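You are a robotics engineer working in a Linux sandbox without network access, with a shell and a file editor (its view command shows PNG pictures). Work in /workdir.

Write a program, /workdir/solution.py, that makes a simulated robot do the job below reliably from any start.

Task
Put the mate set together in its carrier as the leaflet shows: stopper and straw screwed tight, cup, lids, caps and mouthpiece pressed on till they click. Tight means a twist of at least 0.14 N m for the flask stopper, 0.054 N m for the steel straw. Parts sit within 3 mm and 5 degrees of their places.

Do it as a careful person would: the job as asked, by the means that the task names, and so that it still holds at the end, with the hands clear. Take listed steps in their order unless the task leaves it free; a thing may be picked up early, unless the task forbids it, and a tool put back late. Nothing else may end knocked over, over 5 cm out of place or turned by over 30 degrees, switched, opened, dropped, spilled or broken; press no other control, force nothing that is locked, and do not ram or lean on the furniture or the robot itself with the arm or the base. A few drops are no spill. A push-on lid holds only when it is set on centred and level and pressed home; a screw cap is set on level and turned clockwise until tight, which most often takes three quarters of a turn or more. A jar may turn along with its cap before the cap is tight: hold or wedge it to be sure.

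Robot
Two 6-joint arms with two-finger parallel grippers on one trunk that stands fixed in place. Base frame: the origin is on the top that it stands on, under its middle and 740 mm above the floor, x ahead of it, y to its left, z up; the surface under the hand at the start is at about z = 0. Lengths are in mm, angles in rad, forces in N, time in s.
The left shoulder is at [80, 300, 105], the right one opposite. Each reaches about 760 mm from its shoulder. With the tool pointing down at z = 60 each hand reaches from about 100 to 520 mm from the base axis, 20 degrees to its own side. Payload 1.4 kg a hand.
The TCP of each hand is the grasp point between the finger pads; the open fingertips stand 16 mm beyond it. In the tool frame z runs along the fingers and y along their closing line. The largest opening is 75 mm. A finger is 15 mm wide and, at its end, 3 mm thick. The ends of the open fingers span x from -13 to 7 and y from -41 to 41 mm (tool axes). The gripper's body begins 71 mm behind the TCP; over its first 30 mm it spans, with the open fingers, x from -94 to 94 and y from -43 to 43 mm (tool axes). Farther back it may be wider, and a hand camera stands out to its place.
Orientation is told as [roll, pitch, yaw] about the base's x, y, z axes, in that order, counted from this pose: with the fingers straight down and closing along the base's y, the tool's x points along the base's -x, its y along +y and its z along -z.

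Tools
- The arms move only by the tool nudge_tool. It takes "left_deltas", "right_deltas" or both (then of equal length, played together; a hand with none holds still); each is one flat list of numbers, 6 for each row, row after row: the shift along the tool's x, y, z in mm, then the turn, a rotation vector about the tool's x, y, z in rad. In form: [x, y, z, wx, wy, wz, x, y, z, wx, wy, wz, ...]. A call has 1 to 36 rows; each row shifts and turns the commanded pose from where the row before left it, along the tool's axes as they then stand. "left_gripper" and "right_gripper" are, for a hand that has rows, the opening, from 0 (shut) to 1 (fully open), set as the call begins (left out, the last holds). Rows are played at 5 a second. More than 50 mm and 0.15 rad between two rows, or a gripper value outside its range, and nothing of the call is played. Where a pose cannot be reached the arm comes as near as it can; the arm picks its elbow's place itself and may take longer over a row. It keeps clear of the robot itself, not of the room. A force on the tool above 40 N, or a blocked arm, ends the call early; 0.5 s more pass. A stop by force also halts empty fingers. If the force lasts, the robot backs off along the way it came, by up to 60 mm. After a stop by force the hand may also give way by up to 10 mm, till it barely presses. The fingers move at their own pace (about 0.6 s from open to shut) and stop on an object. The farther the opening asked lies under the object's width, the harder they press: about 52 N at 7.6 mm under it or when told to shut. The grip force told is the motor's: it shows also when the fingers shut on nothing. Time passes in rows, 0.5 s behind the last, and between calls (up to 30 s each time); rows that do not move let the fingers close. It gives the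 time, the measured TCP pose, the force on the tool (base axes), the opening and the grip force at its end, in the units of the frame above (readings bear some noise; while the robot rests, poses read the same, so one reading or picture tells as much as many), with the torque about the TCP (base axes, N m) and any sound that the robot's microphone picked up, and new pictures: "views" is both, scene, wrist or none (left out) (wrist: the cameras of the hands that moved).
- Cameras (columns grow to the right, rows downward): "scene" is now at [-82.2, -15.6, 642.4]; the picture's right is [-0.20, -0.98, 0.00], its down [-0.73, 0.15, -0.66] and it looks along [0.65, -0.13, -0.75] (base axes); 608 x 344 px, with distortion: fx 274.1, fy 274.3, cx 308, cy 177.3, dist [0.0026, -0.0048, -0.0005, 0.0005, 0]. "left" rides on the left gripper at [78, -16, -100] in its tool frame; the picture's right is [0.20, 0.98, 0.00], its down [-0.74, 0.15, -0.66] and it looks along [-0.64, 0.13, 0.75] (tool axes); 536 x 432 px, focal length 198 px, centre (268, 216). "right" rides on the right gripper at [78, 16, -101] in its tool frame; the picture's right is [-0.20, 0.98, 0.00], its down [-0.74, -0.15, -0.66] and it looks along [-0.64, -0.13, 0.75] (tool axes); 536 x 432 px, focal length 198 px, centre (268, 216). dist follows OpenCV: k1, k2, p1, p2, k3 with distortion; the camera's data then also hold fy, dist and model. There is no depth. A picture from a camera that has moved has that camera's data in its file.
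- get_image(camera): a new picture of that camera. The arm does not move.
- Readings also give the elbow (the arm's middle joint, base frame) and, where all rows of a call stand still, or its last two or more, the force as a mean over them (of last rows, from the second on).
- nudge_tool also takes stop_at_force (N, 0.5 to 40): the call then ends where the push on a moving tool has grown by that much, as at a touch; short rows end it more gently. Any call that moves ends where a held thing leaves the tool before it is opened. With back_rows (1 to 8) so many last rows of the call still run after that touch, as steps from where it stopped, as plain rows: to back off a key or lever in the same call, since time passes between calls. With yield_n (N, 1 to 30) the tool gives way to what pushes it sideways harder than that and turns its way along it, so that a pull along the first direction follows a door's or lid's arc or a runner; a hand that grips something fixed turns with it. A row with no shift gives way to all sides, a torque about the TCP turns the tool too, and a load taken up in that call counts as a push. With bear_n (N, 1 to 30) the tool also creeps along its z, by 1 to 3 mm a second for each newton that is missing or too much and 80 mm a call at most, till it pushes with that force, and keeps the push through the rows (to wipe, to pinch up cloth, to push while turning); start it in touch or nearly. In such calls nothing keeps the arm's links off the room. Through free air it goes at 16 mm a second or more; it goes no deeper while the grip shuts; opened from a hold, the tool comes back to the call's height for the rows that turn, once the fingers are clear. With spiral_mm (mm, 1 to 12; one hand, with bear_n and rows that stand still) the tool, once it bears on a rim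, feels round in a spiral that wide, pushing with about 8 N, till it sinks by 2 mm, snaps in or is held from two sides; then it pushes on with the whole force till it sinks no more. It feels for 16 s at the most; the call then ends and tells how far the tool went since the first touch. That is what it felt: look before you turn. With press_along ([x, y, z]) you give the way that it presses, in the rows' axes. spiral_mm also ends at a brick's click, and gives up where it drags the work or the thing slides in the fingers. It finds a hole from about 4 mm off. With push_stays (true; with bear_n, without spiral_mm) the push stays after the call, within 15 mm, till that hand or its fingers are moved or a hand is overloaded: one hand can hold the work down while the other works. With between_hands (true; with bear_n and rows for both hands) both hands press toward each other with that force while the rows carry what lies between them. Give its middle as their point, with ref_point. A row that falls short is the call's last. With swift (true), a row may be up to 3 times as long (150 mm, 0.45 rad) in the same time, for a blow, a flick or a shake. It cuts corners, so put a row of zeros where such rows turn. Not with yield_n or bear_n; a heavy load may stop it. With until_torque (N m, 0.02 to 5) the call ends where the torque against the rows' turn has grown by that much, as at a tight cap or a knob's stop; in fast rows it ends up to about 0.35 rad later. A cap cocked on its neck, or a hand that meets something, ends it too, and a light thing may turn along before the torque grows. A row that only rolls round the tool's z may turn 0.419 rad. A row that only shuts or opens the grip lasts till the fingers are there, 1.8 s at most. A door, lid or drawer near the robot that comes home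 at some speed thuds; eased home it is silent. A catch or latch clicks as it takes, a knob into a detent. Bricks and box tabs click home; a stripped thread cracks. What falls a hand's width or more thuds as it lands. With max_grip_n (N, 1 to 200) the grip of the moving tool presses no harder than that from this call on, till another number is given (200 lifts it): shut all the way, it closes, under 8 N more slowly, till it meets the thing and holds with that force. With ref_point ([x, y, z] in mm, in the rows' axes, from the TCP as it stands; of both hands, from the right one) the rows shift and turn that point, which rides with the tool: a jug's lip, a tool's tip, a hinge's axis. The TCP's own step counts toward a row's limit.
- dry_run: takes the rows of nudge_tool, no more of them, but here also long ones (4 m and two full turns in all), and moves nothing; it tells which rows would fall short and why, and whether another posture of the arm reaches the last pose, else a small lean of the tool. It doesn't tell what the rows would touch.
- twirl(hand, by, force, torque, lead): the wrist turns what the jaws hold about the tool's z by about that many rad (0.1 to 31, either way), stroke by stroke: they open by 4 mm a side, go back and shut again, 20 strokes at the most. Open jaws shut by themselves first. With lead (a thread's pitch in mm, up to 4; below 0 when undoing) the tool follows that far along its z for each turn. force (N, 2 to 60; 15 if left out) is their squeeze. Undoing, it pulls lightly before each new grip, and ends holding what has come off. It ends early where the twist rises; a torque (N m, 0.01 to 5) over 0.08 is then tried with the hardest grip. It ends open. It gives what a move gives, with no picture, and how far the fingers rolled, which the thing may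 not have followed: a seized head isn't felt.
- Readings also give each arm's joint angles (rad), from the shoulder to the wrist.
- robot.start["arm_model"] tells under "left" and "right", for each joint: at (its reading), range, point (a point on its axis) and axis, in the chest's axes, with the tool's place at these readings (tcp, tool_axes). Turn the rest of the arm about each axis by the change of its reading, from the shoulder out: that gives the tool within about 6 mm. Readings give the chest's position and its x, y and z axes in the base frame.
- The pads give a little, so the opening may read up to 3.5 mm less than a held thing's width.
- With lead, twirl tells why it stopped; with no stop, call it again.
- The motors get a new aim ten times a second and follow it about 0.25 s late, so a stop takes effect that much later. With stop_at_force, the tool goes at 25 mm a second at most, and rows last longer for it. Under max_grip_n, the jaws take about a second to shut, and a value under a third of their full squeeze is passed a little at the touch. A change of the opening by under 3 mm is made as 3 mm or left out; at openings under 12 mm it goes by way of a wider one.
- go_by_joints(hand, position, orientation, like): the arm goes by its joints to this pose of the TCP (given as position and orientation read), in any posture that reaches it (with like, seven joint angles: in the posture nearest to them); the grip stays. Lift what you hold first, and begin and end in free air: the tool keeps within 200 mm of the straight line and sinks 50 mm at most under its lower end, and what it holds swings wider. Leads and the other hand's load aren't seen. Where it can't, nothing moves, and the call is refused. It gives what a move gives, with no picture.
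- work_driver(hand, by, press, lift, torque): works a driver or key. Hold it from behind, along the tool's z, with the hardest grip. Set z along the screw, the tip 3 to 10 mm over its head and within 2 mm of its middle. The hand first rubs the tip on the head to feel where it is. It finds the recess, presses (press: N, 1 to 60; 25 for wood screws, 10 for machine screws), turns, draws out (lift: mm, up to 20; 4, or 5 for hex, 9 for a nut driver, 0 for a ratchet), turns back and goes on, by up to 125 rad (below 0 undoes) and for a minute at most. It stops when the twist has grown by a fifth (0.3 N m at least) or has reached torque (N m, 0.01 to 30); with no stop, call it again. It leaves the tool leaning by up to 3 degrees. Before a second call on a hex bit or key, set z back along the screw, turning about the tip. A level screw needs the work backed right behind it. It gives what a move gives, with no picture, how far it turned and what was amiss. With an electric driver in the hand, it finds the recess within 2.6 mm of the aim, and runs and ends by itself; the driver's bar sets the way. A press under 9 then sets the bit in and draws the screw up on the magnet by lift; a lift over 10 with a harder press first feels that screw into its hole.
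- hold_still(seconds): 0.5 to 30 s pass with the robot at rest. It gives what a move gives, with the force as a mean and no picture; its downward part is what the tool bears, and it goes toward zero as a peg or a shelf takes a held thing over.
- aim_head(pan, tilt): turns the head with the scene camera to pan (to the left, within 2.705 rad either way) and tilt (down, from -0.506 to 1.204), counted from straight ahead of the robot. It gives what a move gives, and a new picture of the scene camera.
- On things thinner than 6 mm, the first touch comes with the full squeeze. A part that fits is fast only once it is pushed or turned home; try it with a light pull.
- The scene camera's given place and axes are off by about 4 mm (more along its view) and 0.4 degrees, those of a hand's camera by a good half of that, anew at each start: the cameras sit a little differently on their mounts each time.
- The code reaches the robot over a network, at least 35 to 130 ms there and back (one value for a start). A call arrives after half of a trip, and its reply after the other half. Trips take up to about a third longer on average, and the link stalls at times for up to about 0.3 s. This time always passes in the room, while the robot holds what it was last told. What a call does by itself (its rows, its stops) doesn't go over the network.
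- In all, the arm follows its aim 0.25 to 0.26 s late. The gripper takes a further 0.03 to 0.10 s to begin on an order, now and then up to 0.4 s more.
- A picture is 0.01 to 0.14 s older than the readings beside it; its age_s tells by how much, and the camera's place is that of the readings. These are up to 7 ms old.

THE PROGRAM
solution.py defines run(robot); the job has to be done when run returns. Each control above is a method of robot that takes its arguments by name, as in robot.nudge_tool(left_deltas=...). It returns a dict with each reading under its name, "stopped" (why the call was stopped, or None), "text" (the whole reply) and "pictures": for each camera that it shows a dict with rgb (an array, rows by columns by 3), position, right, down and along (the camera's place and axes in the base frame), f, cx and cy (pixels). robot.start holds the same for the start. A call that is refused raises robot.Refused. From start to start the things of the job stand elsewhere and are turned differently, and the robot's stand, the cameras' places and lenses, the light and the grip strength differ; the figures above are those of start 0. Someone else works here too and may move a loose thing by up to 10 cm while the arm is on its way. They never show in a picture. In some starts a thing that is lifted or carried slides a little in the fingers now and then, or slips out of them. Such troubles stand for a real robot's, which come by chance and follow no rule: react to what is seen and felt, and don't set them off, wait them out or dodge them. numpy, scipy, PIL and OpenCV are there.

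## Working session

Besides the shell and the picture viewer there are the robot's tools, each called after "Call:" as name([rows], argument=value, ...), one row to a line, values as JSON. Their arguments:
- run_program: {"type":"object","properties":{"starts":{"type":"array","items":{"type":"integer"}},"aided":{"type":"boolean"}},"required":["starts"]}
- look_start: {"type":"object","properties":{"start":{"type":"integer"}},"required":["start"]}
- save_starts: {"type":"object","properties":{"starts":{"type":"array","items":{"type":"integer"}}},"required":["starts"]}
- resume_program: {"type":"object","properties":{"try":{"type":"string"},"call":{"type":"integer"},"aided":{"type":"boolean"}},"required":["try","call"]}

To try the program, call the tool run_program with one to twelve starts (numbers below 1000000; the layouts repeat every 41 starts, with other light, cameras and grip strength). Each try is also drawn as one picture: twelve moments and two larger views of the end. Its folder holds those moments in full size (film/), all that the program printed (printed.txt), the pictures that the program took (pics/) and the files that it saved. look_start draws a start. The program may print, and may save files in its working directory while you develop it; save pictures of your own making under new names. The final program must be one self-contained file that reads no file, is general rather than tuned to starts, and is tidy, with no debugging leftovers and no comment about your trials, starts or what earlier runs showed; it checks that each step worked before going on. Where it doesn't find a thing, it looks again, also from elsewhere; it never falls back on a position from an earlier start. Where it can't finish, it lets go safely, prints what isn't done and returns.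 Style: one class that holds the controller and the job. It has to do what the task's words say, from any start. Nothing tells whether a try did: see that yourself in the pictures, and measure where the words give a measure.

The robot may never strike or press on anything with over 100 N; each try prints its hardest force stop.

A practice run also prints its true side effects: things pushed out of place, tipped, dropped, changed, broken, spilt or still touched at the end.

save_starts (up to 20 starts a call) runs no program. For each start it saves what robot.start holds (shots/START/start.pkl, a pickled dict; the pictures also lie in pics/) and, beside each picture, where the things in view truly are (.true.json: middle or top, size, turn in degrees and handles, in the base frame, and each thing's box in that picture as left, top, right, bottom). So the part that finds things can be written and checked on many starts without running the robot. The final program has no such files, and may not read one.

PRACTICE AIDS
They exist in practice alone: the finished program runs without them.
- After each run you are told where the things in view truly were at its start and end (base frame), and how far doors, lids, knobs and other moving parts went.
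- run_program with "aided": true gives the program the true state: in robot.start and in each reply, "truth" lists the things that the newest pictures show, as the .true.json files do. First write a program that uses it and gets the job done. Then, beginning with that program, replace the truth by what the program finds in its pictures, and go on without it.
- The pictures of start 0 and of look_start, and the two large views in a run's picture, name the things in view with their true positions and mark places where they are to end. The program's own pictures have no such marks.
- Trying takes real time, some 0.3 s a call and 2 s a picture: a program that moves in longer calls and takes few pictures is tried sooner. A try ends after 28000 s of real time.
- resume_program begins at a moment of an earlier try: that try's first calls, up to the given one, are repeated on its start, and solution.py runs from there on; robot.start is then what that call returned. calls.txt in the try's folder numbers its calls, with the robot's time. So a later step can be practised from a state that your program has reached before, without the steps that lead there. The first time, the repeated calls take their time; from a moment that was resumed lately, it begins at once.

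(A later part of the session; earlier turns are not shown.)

```bash
cd /workdir && cat src/50_seeing.py
```

```text
    # -------------------------------------------------------------------------------------------------------- seeing

    def view_from(self, camera, picture):
        """A view, with the robot's parts as they stand in its way."""
        view = new_view(camera, picture)
        if camera in HANDS:
            view.mount = self.mounts.setdefault(camera, np.linalg.inv(self.read_frame(camera)) @ view.mount)
        self.pin(view)
        return view

    def pin(self, view):
        """Notes in a view where its camera and the robot's parts are now thought to be."""
        view.lens = self.lens(view)
        view.robot = self.robot_solids(view.camera)

    def lens(self, view, state=None):
        """The true frame of the camera that took a view."""
        carrier = self.where(view.camera if view.camera in HANDS else None, state)
        return carrier @ view.mount @ displaced(self.unknowns((view.camera, "camera"), state))

    def robot_solids(self, camera):
        """The grippers' blocks and the balls of the robot's other parts that may hide things from a camera."""
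        blocks, balls = [], [BODY_BALLS]
        for hand in HANDS:
            t = self.where(hand)
            blocks += [to_world(t, block) for block in hand_blocks(hand, self.opening[hand])]
            centres, radii, _ = self.balls(hand, self.true_joints(hand, t), self.opening[hand])
            count = len(hand_balls(hand, 0)) + sum(map(len, ARM_BALLS))
            balls.append(np.c_[centres, radii][np.r_[:sum(map(len, ARM_BALLS)), count - (hand != camera):count]])
        return SimpleNamespace(blocks=blocks, planes=[planes_of(block) - [0, 0, 0, 1.2] for block in blocks],
                               balls=np.concatenate(balls))

    def hidden(self, solids, eye, points, without=()):
        """Whether the robot's solids or the things hide these points from the place eye."""
        hidden = np.zeros(len(points), bool)
        if solids:
            hidden = behind_balls(solids.balls[:, :3], solids.balls[:, 3], eye, points)
            for planes in solids.planes:
                hidden |= behind_planes(planes, eye, points)
        for name in self.things:
            form, t = SHAPES[name], self.where(name)
            bound = to_world(t, [[0, 0, form.height / 2]]), np.hypot(form.radius, form.height / 2)
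            near = np.flatnonzero(behind_balls(*bound, eye, points) & ~hidden)
            if name not in without and len(near):
                hidden[near] = behind_shape(form, to_local(t, eye), to_local(t, points[near]))
        return hidden

    def visible_samples(self, view, name, seen_at, t, without=None):
        """The edge samples that show of a thing at the frame t, which is seen_at in the camera's frame."""
        form, eye = SHAPES[name], np.linalg.inv(seen_at)[:3, 3]
        samples = contours(form, eye)
        points = samples[:, :3] + 0.3 * unit(samples[:, 6:9] + samples[:, 12:15])
        shown = in_picture(view, to_world(seen_at, points)) & ~behind_shape(form, eye, points)
        column, row = pixels(view, to_world(seen_at, points[shown])).round().astype(int).T
        shown[shown] = ~view.blown[row, column] | (samples[shown, 18:20] > STUFFS.index("white")).any(1)
        if name not in HANDS:
            shown[shown] = ~self.hidden(view.robot, to_world(t, eye), to_world(t, points[shown]), without or [name])
        return samples[shown]

    def visible_trace(self, view, name, seen_at):
        samples = self.visible_samples(view, name, seen_at, self.where(name))
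        return traced(view, samples, seen_at, 0.6) if len(samples) >= 8 else None

    def misfit(self, view, name, seen_at, state):
        """The shift and turn from seen_at to where the state puts a thing in the camera's frame, and its derivative."""
        states = state + np.r_[np.zeros((1, len(state))), 1e-5 * np.eye(len(state))]
        t = np.linalg.inv(self.lens(view, states) @ seen_at) @ self.where(name, states)
        steps = np.c_[t[:, :3, 3], rotation_vector(t[:, :3, :3])]
        return steps[0], (steps[1:] - steps[0]).T / 1e-5

    def fit(self, view, name):
        """Fits a thing's edges in a view."""
        seen_at = np.linalg.inv(self.lens(view)) @ self.where(name)
        trace = self.visible_trace(view, name, seen_at)
        if trace is None:
            return None
        _, rates = self.misfit(view, name, seen_at, self.mean)
        spread = rates @ self.cov @ rates.T + np.diag(np.square([0.3] * 3 + [0.002] * 3))
        start, step = seen_at, rough_step(view, trace, spread, self.rng)
        for reach in (3, 2, 2):
            seen_at = start @ displaced(step)
            trace = self.visible_trace(view, name, seen_at)
            if trace is None:
                return None
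            offsets, trust = nearest_edges(view, trace, reach)
            outward = (trace.stuffs[:, 0] == 0) * 1.0 - (trace.stuffs[:, 1] == 0)
            rates = np.c_[np.einsum("ni,nij->nj", trace.normal, trace.rates), outward]
            change, prior = np.zeros(7), np.pad(np.linalg.inv(spread), (0, 1)) + np.diag([0] * 6 + [1 / 0.25 ** 2])
            for width in (1.5, 1.0, 0.7, 0.6):
                misses = (offsets - rates @ change) / width
                weights = trust / (1 + misses ** 2) ** 2 / 0.4 ** 2 / np.sqrt(1 + len(trust) / 15)
                information, pull = rates.T * weights @ rates, rates.T * weights @ offsets
                change = np.linalg.solve(information + prior, pull - prior @ np.r_[step, 0])
            step = step + change[:6]
        shared = information[:6, 6] / (information[6, 6] + prior[6, 6])
        agreeing = np.minimum(trust * 2, 1) * ramp(np.abs(offsets - rates @ change), 1.2, 0.6)
        surprise, support, count = np.sqrt(step @ prior[:6, :6] @ step), agreeing.mean(), len(trust)
        return SimpleNamespace(seen_at=seen_at, information=information[:6, :6] - np.outer(shared, information[6, :6]),
                               pull=pull[:6] - shared * pull[6], support=support, count=count,
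                               good=support > 0.5 + 2 / count and surprise < min(2 + count / 15, 5),
                               surprise=surprise, trace=trace, agreeing=agreeing)

    def absorb(self, view, name, fit):
        """Updates the filter with a fit."""
        floor = np.diag(np.square([0.08 + 0.0006 * np.linalg.norm(fit.seen_at[:3, 3])] * 3 + [0.1 * DEG] * 3))
        soften = np.linalg.inv(np.eye(6) + fit.information @ floor)
        information, pull, state = soften @ fit.information, soften @ fit.pull, self.mean
        for _ in range(2):
            step, rates = self.misfit(view, name, fit.seen_at, state)
            gain = self.cov @ rates.T @ np.linalg.inv(np.eye(6) + information @ rates @ self.cov @ rates.T)
            state = self.mean + gain @ (pull - information @ (step + rates @ (self.mean - state)))
        cov = self.cov - gain @ information @ rates @ self.cov
        self.mean, self.cov = state, (cov + cov.T) / 2

    def take_fits(self, view, names):
        """Fits things in a view one after the other, and takes in the fits that are borne out."""
        fits = {}
        self.pin(view)
        for name in names:
            fit = fits[name] = self.fit(view, name)
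            if fit and fit.good:
                self.absorb(view, name, fit)
                self.pin(view)
                self.missed.discard(name)
                if name in self.fallen and self.things[name].parent:
                    self.fallen.discard(name)
            elif fit and fit.count >= 25 and fit.support < GONE and (view.camera in HANDS or name in LANDMARKS):
                self.missed.add(name)
        return {name: fit for name, fit in fits.items() if fit}

    def observe(self, view, names=None, without=None):
        """Fits the things in a view, the plainest first; where hardly any fits, the arm's estimate may be off."""
        def plainness(name):
            return SHAPES[name].radius * SHAPES[name].height / np.sum((self.where(name) - view.lens)[:3, 3] ** 2)

        def support(fits):
            return np.average([fit.support for fit in fits.values()] + [0.5],
                              weights=[fit.count for fit in fits.values()] + [30])

        names = names or sorted(set(self.things) - {without}, key=plainness, reverse=True)
        before = self.mean, self.cov.copy(), set(self.missed)
        fits = self.take_fits(view, names)
        if view.camera in HANDS and len(fits) > 2 and support(fits) < 0.45:
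            after, (self.mean, self.cov, self.missed) = (self.mean, self.cov, self.missed), before
            self.loosen((view.camera, "play"), np.full(6, 3 * DEG))
            again = self.take_fits(view, names)
            if support(again) > 0.62:
                return again
            self.mean, self.cov, self.missed = after
            self.pin(view)
        return fits

    def likely_places(self, name, probe, views, around, count):
        """Scores and frames of places where the views show a thing's probe: a patch of a stuff at some height."""
        form, pitch = SHAPES[name], 4.0
        stuff, (x, y, height), sides, out = probe
        length, width = max(sides), min(sides)
        low, high = np.array([[0, -880], [780, 880]])
        if around is not None:
            low, high = np.clip(around[:2] + np.array([[-1], [1]]) * (around[2] + 1.5 * form.radius + 20), low, high)
        grid = np.stack(np.meshgrid(*(np.arange(a, b + 1, pitch) for a, b in zip(low, high))), -1)
        votes, voters = np.zeros((2,) + grid.shape[:2], np.float32)
        for view in views:
            eye = view.lens[:3, 3]
            points = np.dstack([grid + out * unit(eye[:2] - grid), np.full(votes.shape, height)])
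            ahead = to_local(view.lens, points)
            at = pixels(view, ahead)
            shown = view.weight * in_picture(view, ahead) * sampled(view.free, at)
            votes += shown * sampled(view.odds[STUFFS.index(stuff)], at)
            voters += shown
        votes /= voters + 0.3
        gaps = prism_gaps(np.dstack([grid, np.full(votes.shape, 5)]), 0, 0,
                          self.obstacles(without=self.family(name)) + FIXTURES, 50)
        within_reach = (grid[..., 0] > 65) & (np.hypot(grid[..., 0] - 60, np.abs(grid[..., 1]) - 300) < 730)
        allowed = within_reach & (gaps > 0.8 * min(form.radius, 25))
        if around is not None:
            allowed &= np.linalg.norm(grid - around[:2], axis=-1) < around[2] + np.hypot(x, y)
        yaws = np.arange(*YAWS.get(name, (0, np.pi)), 12 / length) if length > width else np.zeros(1)
        rim = min(width, 25) + 6
        reach = int((length + rim) / pitch) + 2
        cells, scores = np.mgrid[-reach:reach + 1, -reach:reach + 1].T * pitch, []
        for yaw in yaws:
            turned = np.abs(cells @ spin(2, yaw)[:2, :2])
            outside = np.linalg.norm(np.maximum(turned - sides + width, 0), axis=-1) - width
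            inner, outer = ramp(outside, 2, -2), ramp(outside, 0, 4) * ramp(outside, rim + 4, rim)
            if stuff == "edge":
                inner, outer = ramp(np.abs(outside), 5, 1), ramp(outside, -5, -9) * 1.0
            kernel = inner / inner.sum() - (1.2 if stuff == "edge" else 0.7) * outer / outer.sum()
            scores.append(cv2.filter2D(votes, -1, kernel) * allowed)
        score, yaws = np.max(scores, 0), yaws[np.argmax(scores, 0)]
        peaks = np.argwhere((score >= cv2.dilate(score, np.ones((2 * int(width / pitch) + 3,) * 2))) & (score > 0.02))
        return [(score[row, column], standing(*grid[row, column], yaws[row, column]) @ frame([-x, -y, 0]))
                for row, column in peaks[np.argsort(-score[tuple(peaks.T)])[:count]]]

    def unexplained(self, view, name):
        """A mask of a view that is dim where the robot or a known thing outside the named one's family shows."""
        mask = np.ones(view.light.shape[:2], np.float32)
        hulls = [(outline_of(other, self.where(other)), 0.05) for other in set(self.things) - set(self.family(name))]
        balls = view.robot.balls[:, None]
        discs = list(balls[..., :3] + balls[..., 3:] * CIRCLE @ view.lens[:3, :3].T)
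        hulls += [(points, 0.0) for points in view.robot.blocks + discs]
        for points, value in hulls:
            ahead = to_local(view.lens, points)
            ahead = ahead[ahead[:, 2] > 10]
            if len(ahead) > 2:
                at = pixels(view, ahead).clip(-9999, 9999).round().astype(np.int32)
                cv2.fillConvexPoly(mask, cv2.convexHull(at), value)
        return cv2.erode(mask, np.ones((3, 3)))

    def best_shift(self, name, views, t, pitch, blur):
        """The score and the frame of the best level shift of a thing from the frame t, judged in all views."""
        shifts = np.c_[np.mgrid[-4:5, -4:5].reshape(2, -1).T * pitch, np.zeros(81)]
        total, weight = np.zeros(81), 0.5
        for view in views:
            seen_at = np.linalg.inv(view.lens) @ t
            samples = self.visible_samples(view, name, seen_at, t, self.family(name))
            if len(samples) >= 8:
                share = view.weight * min(len(samples) / (0.4 * len(SHAPES[name].edges)), 1)
                samples = samples[::len(samples) // 70 + 1]
                trace = traced(view, samples, seen_at)
                places = pixels(view, to_local(view.lens, to_world(t, samples[:, :3]) + shifts[:, None]))
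                free = 0.2 + 0.8 * sampled(view.free, places)
                total += share * (free * edge_scores(*blurred(view, trace, blur), trace, places, 0.5 + blur)).mean(1)
                weight += share * free.mean()
        return total.max() / weight, frame(shifts[np.argmax(total)]) @ t

    def candidates(self, name, views, around=None, count=3):
        """Scores and frames of the places where the views may show a thing standing on the table, the best first."""
        form, found = SHAPES[name], []
        pitch, turn = np.clip(form.radius / 6, 2.0, 7), min(10 / form.radius, 0.4)
        for view in views:
            view.free = self.unexplained(view, name)
        yaws = {"carrier": (0, np.pi), "filter": (0, 1.05, 2.1)}.get(name, [0])
        rough = [(vote, *self.best_shift(name, views, t @ standing(0, 0, yaw), pitch, 1.5))
                 for vote, t in self.likely_places(name, form.probe, views, around, 3 if name == "carrier" else 7)
                 for yaw in yaws]
        for vote, _, t in sorted(rough, key=lambda row: -row[0] - row[1])[:count]:
            score, t = best_of(self.best_shift(name, views, t @ standing(0, 0, turn * share), pitch / 3, 0.9)
                               for share in ((-1, -0.5, 0, 0.5, 1) if form.radius > 50 else (0,)))
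            found.append((score + vote, t))
        return sorted(found, key=lambda pair: -pair[0])

    def fallen_candidates(self, name, views, around=None, count=3):
        """Scores and frames of the best postures of a fallen part at the places where the views may show it."""
        def best_turned(place, yaws, pitch, blur):
            score, t = best_of(self.best_shift(name, views, place @ standing(0, 0, yaw) @ rest, pitch, blur)
                               for yaw in yaws)
            return score, t @ np.linalg.inv(rest)

        form, look, found = SHAPES[name], FALLEN[name], []
        pitch, turn = max(form.radius / 6, 3.0), min(12 / form.height, 0.4)
        slides = 6 * pitch * np.arange(-(form.height // (12 * pitch)), form.height // (12 * pitch) + 1)
        for view in views:
            view.free = self.unexplained(view, name)
        probe = look.stuff, (0, 0, form.radius), (form.radius, form.radius), 0
        for vote, spot in self.likely_places(name, probe, views, around, count):
            for lean in look.leans:
                rest = leaning(name, lean)
                for yaws in np.array_split(np.arange(0, 2 * np.pi, turn), 4) if lean < 3 else [[0]]:
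                    score, place = best_turned(spot, yaws, pitch, 2.5)
                    score, place = best_of(best_turned(place @ frame([slide, 0, 0]), [0], pitch, 2.5)
                                           for slide in slides)
                    for fine in (0.6, 0.3, 0.15):
                        nearby = np.arange(-1, 2) * fine * turn
                        score, place = best_turned(place, nearby, fine * pitch / 2, 0.7 + 1.5 * fine)
                    found.append((score + vote, place @ rest))
        return sorted(found, key=lambda pair: -pair[0])

    def evidence(self, name, views, t):
        """By how many edge samples close views speak more for than against a part being at about the frame t."""
        def net_support(seen_at):
            offsets, trust = nearest_edges(view, traced(view, samples, seen_at, 0.6), 2)
            return np.sum(np.minimum(2 * trust, 1) * ramp(np.abs(offsets), 1.8, 0.7) - 0.5)

        total = 0
        for view in views:
            best = np.linalg.inv(view.lens) @ t
            samples = self.visible_samples(view, name, best, t, [name])
            samples = samples[samples[:, 18] != samples[:, 19]]
            if len(samples) >= 8:
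                for count, pitch in ((2, 1.8), (1, 0.7)):
                    best = max(frame(pitch * np.mgrid[-count:count + 1, -count:count + 1, :1].reshape(3, -1).T) @ best,
                               key=net_support)
                total += net_support(best)
        return total

    # ------------------------------------------------------------------------------------------------------- finding

    def stand(self, name, t):
        """Records that a thing rests on the table at about the frame t."""
        form, axes = SHAPES[name], block_diag(t[:3, :3], t[:3, :3])
        if lying(t):
            spread = [5, 5, 0.4, 0.015, 0.015, 6 / form.height]
        else:
            spread = [8, 8, 0.05, 0, 0, 6 / form.radius * bool(form.blocks)]
        self.put(name, t, axes.T * np.square(spread) @ axes)
        for part, place in STORED.items():
            if name == "holder" and part not in self.things:
                self.put(part, t @ place, [0.5, 0.5, 0.5, 0.04, 0.04, 0], name)

    def identify(self, name, views, around):
        """Places a part in the posture that close views bear out best, if they bear out any."""
        found = self.candidates(name, views, around) + self.fallen_candidates(name, views, around, 3)[:9]
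        frames = [t for _, t in found]
        evidence = [self.evidence(name, views, t) for t in frames]
        if max(evidence, default=0) > 12:
            self.stand(name, frames[np.argmax(evidence)])

    def locate(self, names, views, around=None):
        """Searches the views for things, of those that are alike the plainest first; gives those newly placed."""
        placed = []
        for group in ALIKE:
            group = [name for name in group if name in names]
            while group:
                offers = [(score, name, t) for name in group for score, t in self.candidates(name, views, around)[:1]]
                score, name, t = max(offers, key=lambda offer: offer[0], default=(0, None, None))
                if score < FOUND:
                    break
                group.remove(name)
                if name == "holder":
                    t = max((t, t @ standing(0, 0, np.pi)),
                            key=lambda t: self.best_shift("mouthpiece", views, t @ STORED["mouthpiece"], 2, 1.5)[0])
                marks = np.c_[[0, 60 * (SHAPES[name].radius > 50)], np.zeros((2, 2))]
                if name not in self.things or np.abs(to_world(t, marks) - to_world(self.where(name), marks)).max() > 10:
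                    self.stand(name, t)
                    placed.append(name)
                (self.missed.discard if score > SURE else self.missed.add)(name)
        return placed

    def recheck(self, views):
        """Searches for the loose things that were missed, near where they stood; tells whether one was moved."""
        moved = []
        for name in sorted(name for name in self.missed - self.fallen
                           if self.things[name].parent is None and upright(self.where(name))):
            spot = self.where(name)[:2, 3]
            found = self.locate([name], views + [self.overview(bearing_of(spot))], np.r_[spot, 130])
            for view in views * len(found):
                self.observe(view, found)
            moved += found
        return bool(moved)

    def find(self, name):
        """Checks from the head that things stand as they did; a part that does not is looked for till it is found."""
        stored = name in STORED and (name not in self.things or self.things[name].parent == "holder")
        loose = "holder" if stored else name
        self.pinch[name] = PARTS[name].pinch
        self.loosen_stack(name)
        if loose in self.things:
            self.observe(self.overview(0.6 * bearing_of(self.where(loose)[:2, 3])))
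            if name in self.missed:
                self.missed.add(loose)
            self.recheck([])
        for thing in ("carrier", loose, name):
            if self.lost(thing):
                for hand in HANDS:
                    self.park(hand)
                self.search(thing, [self.overview(pan) for pan in (0.45, -0.45)])

    def search(self, name, views):
        """Looks closely at the places where a thing may be, and then at those least seen, till it is found."""
        middle = min(SHAPES[name].height / 2, 40) * UP
        last = [to_world(self.where(name), middle)] if name in self.things else []
        leads, checked = [(SURE, spot) for spot in last], []
        seen = 9.0 * (prism_gaps(TABLE, 0, 0, self.obstacles(without=[name]) + FIXTURES, 20) < 10)
        nearness = np.exp(-(np.linalg.norm(TABLE[:, None] - TABLE, axis=-1) / 110) ** 2)
        for turn in range(24):
            for view in views:
                ahead = to_local(view.lens, TABLE)
                shown = in_picture(view, ahead) & ~self.hidden(view.robot, view.lens[:3, 3], TABLE, [name])
                seen += shown * view.focal[0] ** 2 / np.sum(ahead ** 2, 1)
            found = self.candidates(name, views, count=9)
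            if name in self.fallen or (name in PARTS and turn > 3):
                found += self.fallen_candidates(name, views, count=4)
            leads += [(score - sum(np.linalg.norm(t[:3, 3] - spot) for spot in last) / 1500, to_world(t, middle))
                      for score, t in found if score > (FOUND if turn else 0.45)]
            leads = [lead for lead in leads if all(np.linalg.norm((lead[1] - spot)[:2]) > 30 for spot in checked)]
            if leads and turn % 4 < 3:
                checked.append(best_of(leads)[1])
                views, around = self.look_around(name, checked[-1], 3), np.r_[checked[-1][:2], 60]
                if self.lost(name) and name not in self.fallen:
                    self.locate([name], views, around)
                if self.lost(name) and name in PARTS:
                    self.identify(name, views, around)
                if not self.lost(name):
                    return
            else:
                remoteness = 1 + sum(np.sum((TABLE - spot) ** 2, 1) for spot in last) / 250 ** 2
                least = np.argmax(nearness @ (np.exp(-seen / 0.4) / remoteness))
                seen += 0.5 * nearness[least]
                views = self.look_around(name, TABLE[least], 1)
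        raise RuntimeError(f"the {name} is not to be found")

    def look_around(self, name, target, count):
        """Views of a target from up to so many sides, taken by hands that stay higher than the named thing."""
        views, sides, height = [], [], SHAPES[name].height
        for hand in sorted(HANDS, key=lambda hand: -HANDS[hand] * target[1]):
            most = min(len(views) + 3, count)
            if len(views) < most:
                self.park(OTHER[hand])
                poses, lenses = self.viewpoints(hand, target, self.obstacles(hand), 120, 180 + 1.5 * height, 0.4, 1.1)
                for pose, lens in zip(poses, lenses):
                    side = bearing_of(lens - target)
                    if (len(views) < most and min(pose[2], lens[2] - 25) > height + 18
                            and all(abs(wrapped(side - other)) > 0.5 for other in sides)
                            and not self.hidden(None, lens, target[None], self.missed | self.fallen | {name})[0]
                            and self.passes(hand, pose)):
                        self.travel(hand, pose, WIDEST)
                        views += self.snap(hand)
                        self.observe(views[-1])
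                        sides.append(side)
        return views

    def orient(self, name, views):
        """Turns the estimate of a flat thing, which looks alike from many sides, to the yaw that suits the views."""
        t, parent = self.where(name), self.things[name].parent
        for view in views:
            view.free = np.ones(view.light.shape[:2], np.float32)
        yaws = wrapped(np.arange(20) * np.pi / 20, np.pi)
        scores = [sum(self.best_shift(name, [view], t @ standing(0, 0, yaw), 0.4, 0.8)[0] for view in views)
                  for yaw in yaws]
        if abs(yaws[np.argmax(scores)]) > 0.2:
            self.put(name, t @ standing(0, 0, yaws[np.argmax(scores)]), [1, 1, 0.5, 0.01, 0.01, 0.1], parent)

    def snap(self, *hands):
        """Views from the cameras of these hands."""
        still = {hand + "_deltas": [0.0] * 6 for hand in hands}
        reply = self.take_reading(self.robot.nudge_tool(views="wrist", **still))
        return [self.view_from(hand, reply["pictures"][hand]) for hand in hands]

    def overview(self, pan, tilt=0.9):
        return self.view_from("scene", self.take_reading(self.robot.aim_head(pan=pan, tilt=tilt))["pictures"]["scene"])

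    def survey(self):
        """Finds all things and, with them as landmarks, the errors of the arms."""
        pictures = self.robot.start["pictures"]
        for hand in HANDS:
            self.observe(self.view_from(hand, pictures[hand]), [hand])
        views = [self.view_from("scene", pictures["scene"])]
        for hand in HANDS:
            self.rise(hand, max(240 - self.where(hand)[2, 3], 10))
        for hand in HANDS:
            self.park(hand)
        views += [self.overview(pan) for pan in (0.45, -0.45, 0.0)]
        self.locate(LANDMARKS, views)
        for view in views[1:]:
            self.observe(view)
        for view in views:
            view.lens = self.lens(view)
        for hand in HANDS:
            views += self.tour(hand)
        self.locate(LANDMARKS + ["steel cup"], views)
        for name in sorted(LANDMARKS + ["steel cup", "filter"], key=lambda name: -SHAPES[name].height):
            if self.lost(name):
                self.attempt(self.search, name, views)

    def tour(self, hand):
        """Views of the table from a hand, and one from the head of what the parked arm hides."""
        views = []
        for pose in sided(hand, TOUR):
            if self.room(hand, tool_frame([pose]), WIDEST, self.obstacles(hand))[0] > 15 and self.passes(hand, pose):
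                self.travel(hand, pose, WIDEST)
                views += self.snap(hand)
                self.observe(views[-1])
                if len(views) == 2:
                    views.append(self.overview(0.9 * HANDS[hand], 1.0))
        self.park(hand)
        return views
```

```bash
cd /workdir && cat src/60_handling.py
```

```text
    # ------------------------------------------------------------------------------------------------------ handling

    def look(self, *hands, views=None):
        """Updates the estimate from the hands' cameras; gives, for each thing, the best support that it found."""
        self.views, support = views or self.snap(*hands), {}
        for view in self.views:
            for name, fit in self.observe(view).items():
                support[name] = max(support.get(name, 0), fit.support)
        return support

    def grasp_frame(self, name, pose):
        """The tool frame, at the yaw and tilt of the pose, that grips a part; the yaw follows one that lies."""
        t, pinch = self.where(name), self.pinch[name]
        turn = wrapped(bearing_of(t[:3, 2]) + pinch.skew - pose[3], np.pi) if lying(t) else 0
        return tool_frame(pinching(pinch, t, pose[3] + turn, pose[4]))

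    def reach(self, hand, name, pose):
        """Brings the open fingers down round a part."""
        self.park(OTHER[hand])
        hover = self.raised(hand, pose, self.lift_of(name) + 3)
        self.travel(hand, hover, self.spread_for(name))
        self.loosen_stack(name)
        clear = frame((self.top_over_pinch(name, self.where(name)) + 12) * UP)
        for _ in range(2):
            if self.look(hand).get(name, 1) < SEEN + 0.15 * (not upright(self.where(name))):
                (self.fallen if name in self.strayed else self.missed).add(name)
                self.strayed.add(name)
                raise RuntimeError(f"the {name} is not where it was")
            if self.recheck(self.views):
                raise RuntimeError("a thing was moved")
            self.settle(hand, clear @ self.grasp_frame(name, hover), within=1.2, tries=2)
        if not self.move(hand, frame(5 * UP) @ self.grasp_frame(name, pose), stride=8):
            raise RuntimeError(f"the {hand} hand was stopped at the {name}")
        self.look(hand)
        self.settle(hand, self.grasp_frame(name, pose), PINCH * UP, within=0.7, tries=3)

    def grips(self, hand, name):
        return -self.pinch[name].give < self.opening[hand] - self.pinch[name].width < 2.5

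    def grip(self, name, leg):
        """Closes the fingers on a part, which from then on moves with the hand."""
        hand = leg.hand
        self.reach(hand, name, leg.pick)
        self.look(hand)
        self.set_fingers(hand, 0, max_grip_n=PARTS[name].squeeze)
        if not self.grips(hand, name):
            self.fallen.add(name)
            raise RuntimeError(f"the fingers missed the {name}")
        parent, t = self.things[name].parent, self.where(name)
        depth = {PARTS[name].base: PARTS[name].depth, "holder": STORED_DEPTHS.get(name, 0.0)}.get(parent, 0.0)
        back = resting_place(parent, np.linalg.inv(self.where(parent)) @ t, depth)
        self.way_back = SimpleNamespace(hand=hand, place=leg.pick, goal=back)
        t[:3, 3] -= self.where(hand)[:3, 1] * to_local(self.where(hand), to_world(t, self.pinch[name].point))[1]
        self.put(name, t, [0.7, 0.7, 1, 0.012, 0.012, 0.05 * (name == "filter")], hand)

    def pick(self, name, leg):
        """Grips a part and lifts it."""
        self.grip(name, leg)
        self.move(leg.hand, frame(LIFT * UP) @ self.where(leg.hand), stride=12)
        if not self.check_load(name, [leg.hand]) and upright(self.where(name)):
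            raise RuntimeError(f"the {name} does not show in the fingers")

    def check_load(self, name, cameras):
        """Makes sure that the first of these hands still has a part and sees how it slid; tells whether it shows."""
        hand, thing, best = cameras[0], self.things[name], SimpleNamespace(score=-9)
        self.views = self.snap(*cameras)
        if not self.grips(hand, name):
            raise RuntimeError(f"the {name} slipped out of the fingers")
        for view in self.views:
            self.observe(view, without=name)
        mean, cov, local = self.mean, self.cov, thing.local
        fall = self.top_over_pinch(name, self.where(name)) * self.where(hand)[2, :3]
        t = self.where(name)
        traces = [self.visible_trace(view, name, np.linalg.inv(self.lens(view)) @ t) for view in self.views]
        counts = np.array([len(trace.at) if trace else 0 for trace in traces])
        for slip in SLIPS:
            if best.score < 0.9 - slip.doubt:
                self.mean, self.cov = mean, cov.copy()
                thing.local = frame(PINCH * UP, spin(1, slip.turn)) @ frame(-PINCH * UP - slip.drop * fall) @ local
                self.loosen(name, self.slip_spread(name, slip.slide, slip.swing))
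                fits = [self.observe(view, [name]).get(name) for view in self.views]
                shares = [fit.support * min(1.15 * fit.count / (count + 1), 1) if fit else 0
                          for fit, count in zip(fits, counts)]
                score = np.average(shares, weights=np.sqrt(counts) + 1e-6) - slip.doubt
                if score > best.score:
                    best = SimpleNamespace(score=score, support=max(shares), state=(self.mean, self.cov, thing.local))
        self.mean, self.cov, thing.local = best.state
        for view in self.views:
            self.pin(view)
        return best.support > 0.5

    def seat_of(self, goal, height=0.0):
        return self.where(goal.base) @ frame(height * UP) @ goal.seat

    def place_of(self, name):
        """The frame of a part when it and all under it sit exactly in their places."""
        return self.place_of(PARTS[name].base) @ PARTS[name].seat if name in PARTS else self.where(name)

    def offset(self, name, goal):
        """How far a part is from a seat, in the axes of the seat's base, and how far it leans from it."""
        t = np.linalg.inv(self.where(goal.base)) @ self.where(name)
        return (t - goal.seat)[:3, 3], np.arccos(min(t[:3, 2] @ goal.seat[:3, 2], 1))

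    def carrying_frame(self, name, leg, height):
        """The tool frame, at about the leg's yaw, that holds the part at this height over the leg's goal."""
        t, grip = self.seat_of(leg.goal, height), np.linalg.inv(self.where(name)) @ self.where(leg.hand)
        wanted = t[:3, :3].T @ tool_frame(leg.place)[:3, :3] @ grip[:3, :3].T
        turn = np.arctan2(wanted[1, 0] - wanted[0, 1], wanted[0, 0] + wanted[1, 1])
        return t @ standing(0, 0, np.pi * round(turn / np.pi) if name == "filter" else turn) @ grip

    def watch(self, name, leg):
        """Brings the free hand's camera to see the mouth of a seat from the side; tells whether it can."""
        hand, target = OTHER[leg.hand], self.seat_of(leg.goal, leg.goal.depth)[:3, 3]
        prisms = (self.obstacles() + self.arm_prisms(leg.hand, margin=30)
                  + self.arm_prisms(leg.hand, self.carrying_frame(name, leg, 0), WIDEST, 30))
        poses, lenses = self.viewpoints(hand, target, prisms, 130, 330, 0.2, 0.8)
        across = unit((self.where(leg.hand) @ MOUNTS[leg.hand])[:3, 3] - target)
        merits = -np.linalg.norm(lenses - target, axis=1) / 120 - np.abs(unit(lenses - target) @ across) ** 2
        solids = self.robot_solids(hand)
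        marks = np.r_[target + (SHAPES[name].radius + 2) * CIRCLE, target + [[0, 0, 15], [0, 0, 30]]]
        best = np.argsort(-merits)[:25]
        shown = [1 - self.hidden(solids, lenses[k], marks, [name]).mean() for k in best]
        for k in best[np.argsort(-merits[best] - 3 * np.array(shown))][:3]:
            if self.passes(hand, poses[k]) and self.attempt(self.travel, hand, poses[k], WIDEST):
                return True
        return False

    def line_up(self, name, leg, cameras):
        """Brings the held part to just above its goal, centred and level."""
        hand, depth = leg.hand, leg.goal.depth
        entry = self.entry_of(name, leg.goal) - 8
        for height in [entry] + [depth + 3.5] * 4:
            foot = to_local(self.where(hand), self.where(name)[:3, 3])
            self.settle(hand, self.carrying_frame(name, leg, height), foot, 0.45 if depth else 2)
            shown = self.check_load(name, cameras)
            place, lean = self.offset(name, leg.goal)
            if shown and np.linalg.norm(place[:2]) < (0.55 if depth else 3) and lean < 1.2 * DEG and height < depth + 8:
                break

    def lower(self, name, leg):
        """Lowers the held part straight down till it rests on something, and bears on it lightly."""
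        hand, goal, top = leg.hand, leg.goal, self.where(leg.hand)
        self.lag[hand] += joint_angles(hand, self.aim[hand]) - joint_angles(hand, self.command_for(hand, top))
        start, end = self.offset(name, goal)[0][2], goal.rest - (2 if goal.depth else 12)
        for height in np.linspace(start, end, int((start - end) / 6) + 2)[1:]:
            self.move(hand, frame((height - start) * UP) @ top, stride=2.5)
            if not self.grips(hand, name):
                raise RuntimeError(f"the {name} slipped out of the fingers")
            if self.offset(name, goal)[0][2] > height + 4.5:
                break
        self.move(hand, frame((self.offset(name, goal)[0][2] - start) * UP) @ top, push=3, stride=4)

    def deliver(self, name, leg):
        """Carries the held part to its goal and lowers it till it rests there; gives the cameras that see it."""
        hand, goal, cameras = leg.hand, leg.goal, [leg.hand]
        self.park(OTHER[hand])
        self.travel(hand, pose_of(self.carrying_frame(name, leg, self.entry_of(name, goal))))
        for attempt in range(6):
            if goal.depth and self.watch(name, leg):
                cameras = [hand, OTHER[hand]]
            self.loosen_stack(goal.base)
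            self.check_load(name, cameras)
            if self.recheck(self.views):
                raise RuntimeError("a thing was moved")
            if name == "filter" and attempt:
                self.orient(name, self.views)
            prisms = self.obstacles(without=[goal.base])
            if self.room(hand, self.carrying_frame(name, leg, 8), self.pinch[name].width, prisms) < 0:
                raise self.cramped(f"no room for the hand with the {name}")
            self.line_up(name, leg, cameras)
            self.lower(name, leg)
            if not goal.depth:
                return cameras
            self.loosen_stack(goal.base)
            self.check_load(name, cameras)
            if self.offset(name, goal)[0][2] < goal.rest + min(0.6 * (goal.depth - goal.rest), 5):
                return cameras
            self.draw_back(name, leg)
        raise RuntimeError(f"the {name} does not go into its place")

    def draw_back(self, name, leg):
        """Lifts the held part off a goal that did not take it; it may have swung in the fingers."""
        self.move(leg.hand, self.carrying_frame(name, leg, self.entry_of(name, leg.goal)), stride=8)
        self.loosen(name, self.slip_spread(name, 1, 0.04))

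    def let_go(self, hand, name, base, t=None):
        """Opens the fingers round a part, which from then on moves with the base, and draws the hand up."""
        t = self.where(name) if t is None else t
        self.put(name, t, [0.8, 0.8, 1.5, 0.02, 0.02, 0.05 * (name == "filter")], base)
        self.lag[hand] = np.zeros(6)
        self.move(hand, self.where(hand))
        self.loosen_stack(base)
        self.set_fingers(hand, self.spread_for(name))
        self.rise(hand, self.lift_of(name))

    def set_down(self, name, leg):
        """Stands the held part at a goal where it stays loose."""
        cameras = self.deliver(name, leg)
        self.let_go(leg.hand, name, leg.goal.base)
        if leg.goal.base is None and leg.goal.seat[2, 2] < 0.999:
            self.fallen.add(name)
        self.look(*cameras)

    def press(self, name, leg, cameras=None):
        """Presses the held part home, harder and harder till it clicks, and once more.

        A hand that is too weak there leaves the part on its seat.
        """
        hand, goal = leg.hand, leg.goal
        self.sounds.clear()
        for _ in range(3):
            cameras = cameras or self.deliver(name, leg)
            most = np.clip(self.strength(hand, self.carrying_frame(name, leg, 0)), 6, FIRMEST)
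            for push in np.linspace(6, most, int(most / 3)):
                clicked = "snap" in self.sounds
                aim = self.carrying_frame(name, leg, max(self.offset(name, goal)[0][2] - 1.5, 0))
                if not self.move(hand, aim, push=push, stride=6) or clicked:
                    break
            self.move(hand, self.carrying_frame(name, leg, 0), stride=8)
            if "snap" in self.sounds:
                self.fastened.add(name)
            if name in self.fastened or push < FIRMEST:
                self.let_go(hand, name, goal.base, self.seat_of(goal) if name in self.fastened else None)
                self.look(*cameras)
                return
            self.draw_back(name, leg)
            cameras = None
        raise RuntimeError(f"the {name} does not click")

    def press_anew(self, name):
        """Presses home a part that rests on its seat, with the strongest grip."""
        hand, pose = self.best_grip(name)
        leg = SimpleNamespace(hand=hand, pick=pose, place=pose, goal=PARTS[name])
        self.grip(name, leg)
        self.press(name, leg, [hand])
        if name not in self.fastened:
            raise RuntimeError(f"the {name} does not click")

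    def straighten(self):
        """Makes sure that the straw stands upright in the slot, and stands it up by its mouthpiece if it leans."""
        name = "mouthpiece"
        for _ in range(5):
            self.loosen_stack(name)
            self.look_around(name, to_world(self.where("straw"), 80 * UP), 2)
            if np.linalg.norm((self.where(name) - self.place_of(name))[:2, 3]) < 3.5:
                return
            hand, pose = self.best_grip(name)
            self.reach(hand, name, pose)
            self.set_fingers(hand, 0, max_grip_n=PARTS[name].squeeze)
            self.move(hand, tool_frame(pinching(self.pinch[name], self.place_of(name), *pose[3:])), stride=2, rest=3)
            self.put("filter", self.place_of("filter"), [0.5, 0.5, 0.3, 0, 0, 0.05], "carrier")
            self.set_fingers(hand, self.spread_for(name))
            self.rise(hand, self.lift_of(name))
        raise RuntimeError("the straw leans")

    def stroke(self, hand, axis, start, turn, push, **options):
        """Turns the tool clockwise from the frame start about the z axis of a frame, pushing down.

        Gives its last frame, or None if it was stopped by the twist.
        """
        share = np.linspace(0, 1, int(abs(turn) / 0.11) + 3)[1:]
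        aims = axis @ frame(np.zeros((len(share), 3)), spin(2, -turn * share)) @ np.linalg.inv(axis) @ start
        if self.command(hand, self.command_for(hand, aims, push), **options):
            return aims[-1]
        if "until_torque" not in options:
            raise RuntimeError(f"the {hand} hand was stopped in a turn")
        return None

    def swing(self, hand, name, pose, **options):
        """Swings the open fingers round a part to the yaw of the pose."""
        turn = wrapped(pose_of(self.where(hand))[3] - pose[3])
        start = self.grasp_frame(name, pose + [0, 0, 0, turn, 0])
        return self.stroke(hand, self.where(name), start, turn, 0, **options)

    def start_thread(self, name, leg):
        """Sets the held part into its thread and turns it as far as the hand can."""
        hand = leg.hand
        cameras = self.deliver(name, leg)
        axis, start = self.seat_of(leg.goal), self.carrying_frame(name, leg, leg.goal.rest)
        turns = np.arange(1, 13) * 0.1
        arc = axis @ frame(np.zeros((len(turns), 3)), spin(2, -turns)) @ np.linalg.inv(axis) @ start
        prisms = self.obstacles(hand, without=[leg.goal.base])
        free = np.minimum(*(self.room(hand, frame(z * UP) @ arc, self.spread_for(name), prisms)
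                            for z in (0, self.lift_of(name)))) > 3
        turn = 0.1 * np.cumprod(free).sum()
        if turn:
            self.move(hand, self.stroke(hand, axis, start, turn, 3))
        self.fastened.add(name)
        self.let_go(hand, name, leg.goal.base, self.seat_of(leg.goal, self.offset(name, leg.goal)[0][2]))
        self.look(*cameras)

    def hold(self, hand, name, pose):
        """Grips a thing from the side, at the height, yaw and tilt of the pose."""
        self.travel(hand, pose_of(tool_frame(pose) @ frame(-55 * UP)), WIDEST)
        self.look(hand)
        t = self.where(name)
        t = tool_frame(np.r_[to_world(t, [0, 0, pose[2] - t[2, 3]]), pose[3:]])
        self.settle(hand, t @ frame(-50 * UP), within=1.0, tries=2)
        self.move(hand, t, stride=10)
        self.set_fingers(hand, 0, max_grip_n=45)
        return t

    def screw(self, name):
        """Turns a part that stands in its thread till it is tight; the other hand holds the flask if it can reach."""
        part, sweep = PARTS[name], self.best_sweep(name)
        hand = sweep.hand
        self.reach(hand, name, sweep.entry)
        holding = None if sweep.hold is None else self.hold(OTHER[hand], part.base, sweep.hold)
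        try:
            self.tighten(name, sweep, wedged=part.base == "flask" and holding is None)
        finally:
            if holding is not None:
                self.set_fingers(OTHER[hand], WIDEST)
                self.move(OTHER[hand], holding @ frame(-55 * UP), stride=12)
        self.swing(hand, name, sweep.entry)
        self.rise(hand, self.lift_of(name))
        self.loosen_stack(name)
        self.look(hand)

    def tighten(self, name, sweep, wedged):
        """Turns a part stroke by stroke till a twist well over what it must be has stopped three strokes of four.

        A wedged base is pressed onto its floor and turns along before such a stop, so there the part is turned till
        its twist has been felt, and for more than a full turn after it is seen to be down.  The straw is kept upright.
        """
        part, hand, twists, lefts, stops = PARTS[name], sweep.hand, [], [], []
        self.swing(hand, name, sweep.start)
        self.swing(hand, name, sweep.start - [0, 0, 0, sweep.turn, 0], rest=4)
        idle = self.reading[hand + "_wrist_torque"][2]
        for count in range(int(40 / sweep.turn)):
            self.swing(hand, name, sweep.start)
            if count % 3 == 2 or name == "straw":
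                self.loosen(name, [0, 0, 0.6, 0, 0, 0])
                self.loosen_stack(name)
                self.look(hand)
            lefts.append(self.offset(name, part)[0][2])
            if abs((self.where(hand) - self.grasp_frame(name, sweep.start))[2, 3]) > 2.5:
                self.settle(hand, self.grasp_frame(name, sweep.start), PINCH * UP, within=1.5)
            self.move(hand, self.grasp_frame(name, sweep.start), opening=0, max_grip_n=part.squeeze, rest=5)
            if not self.grips(hand, name):
                raise RuntimeError(f"the fingers missed the {name}")
            if name == "straw":
                self.put("filter", self.place_of("filter"), [0.3, 0.3, 0.3, 0, 0, 0.05], "carrier")
            axis, near = self.seat_of(part, lefts[-1]), lefts[-1] < 2
            start = tool_frame(pinching(part.pinch, axis, *sweep.start[3:]))
            if wedged:
                end = self.stroke(hand, axis, start, sweep.turn, sweep.push if near else 8, rest=2)
            else:
                end = self.stroke(hand, axis, start, sweep.turn, 3, rest=4, until_torque=2.2 * part.twist)
            twists.append(near * (2 * part.twist if end is None else self.reading[hand + "_wrist_torque"][2] - idle))
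            stops.append(near and end is None)
            if end is not None:
                self.move(hand, end, stride=10)
            self.set_fingers(hand, self.spread_for(name))
            self.things[name].local[2, 3] -= np.clip(lefts[-1], 0, part.pitch * sweep.turn / (2 * np.pi))
            overturned = np.sum(np.less(lefts, 1)) * sweep.turn > 7
            if sum(stops[-4:]) > 2 or (wedged and overturned and max(twists) > part.twist):
                return
        if wedged or np.mean(twists[-4:]) < part.twist:
            raise RuntimeError(f"the {name} does not get tight")
```

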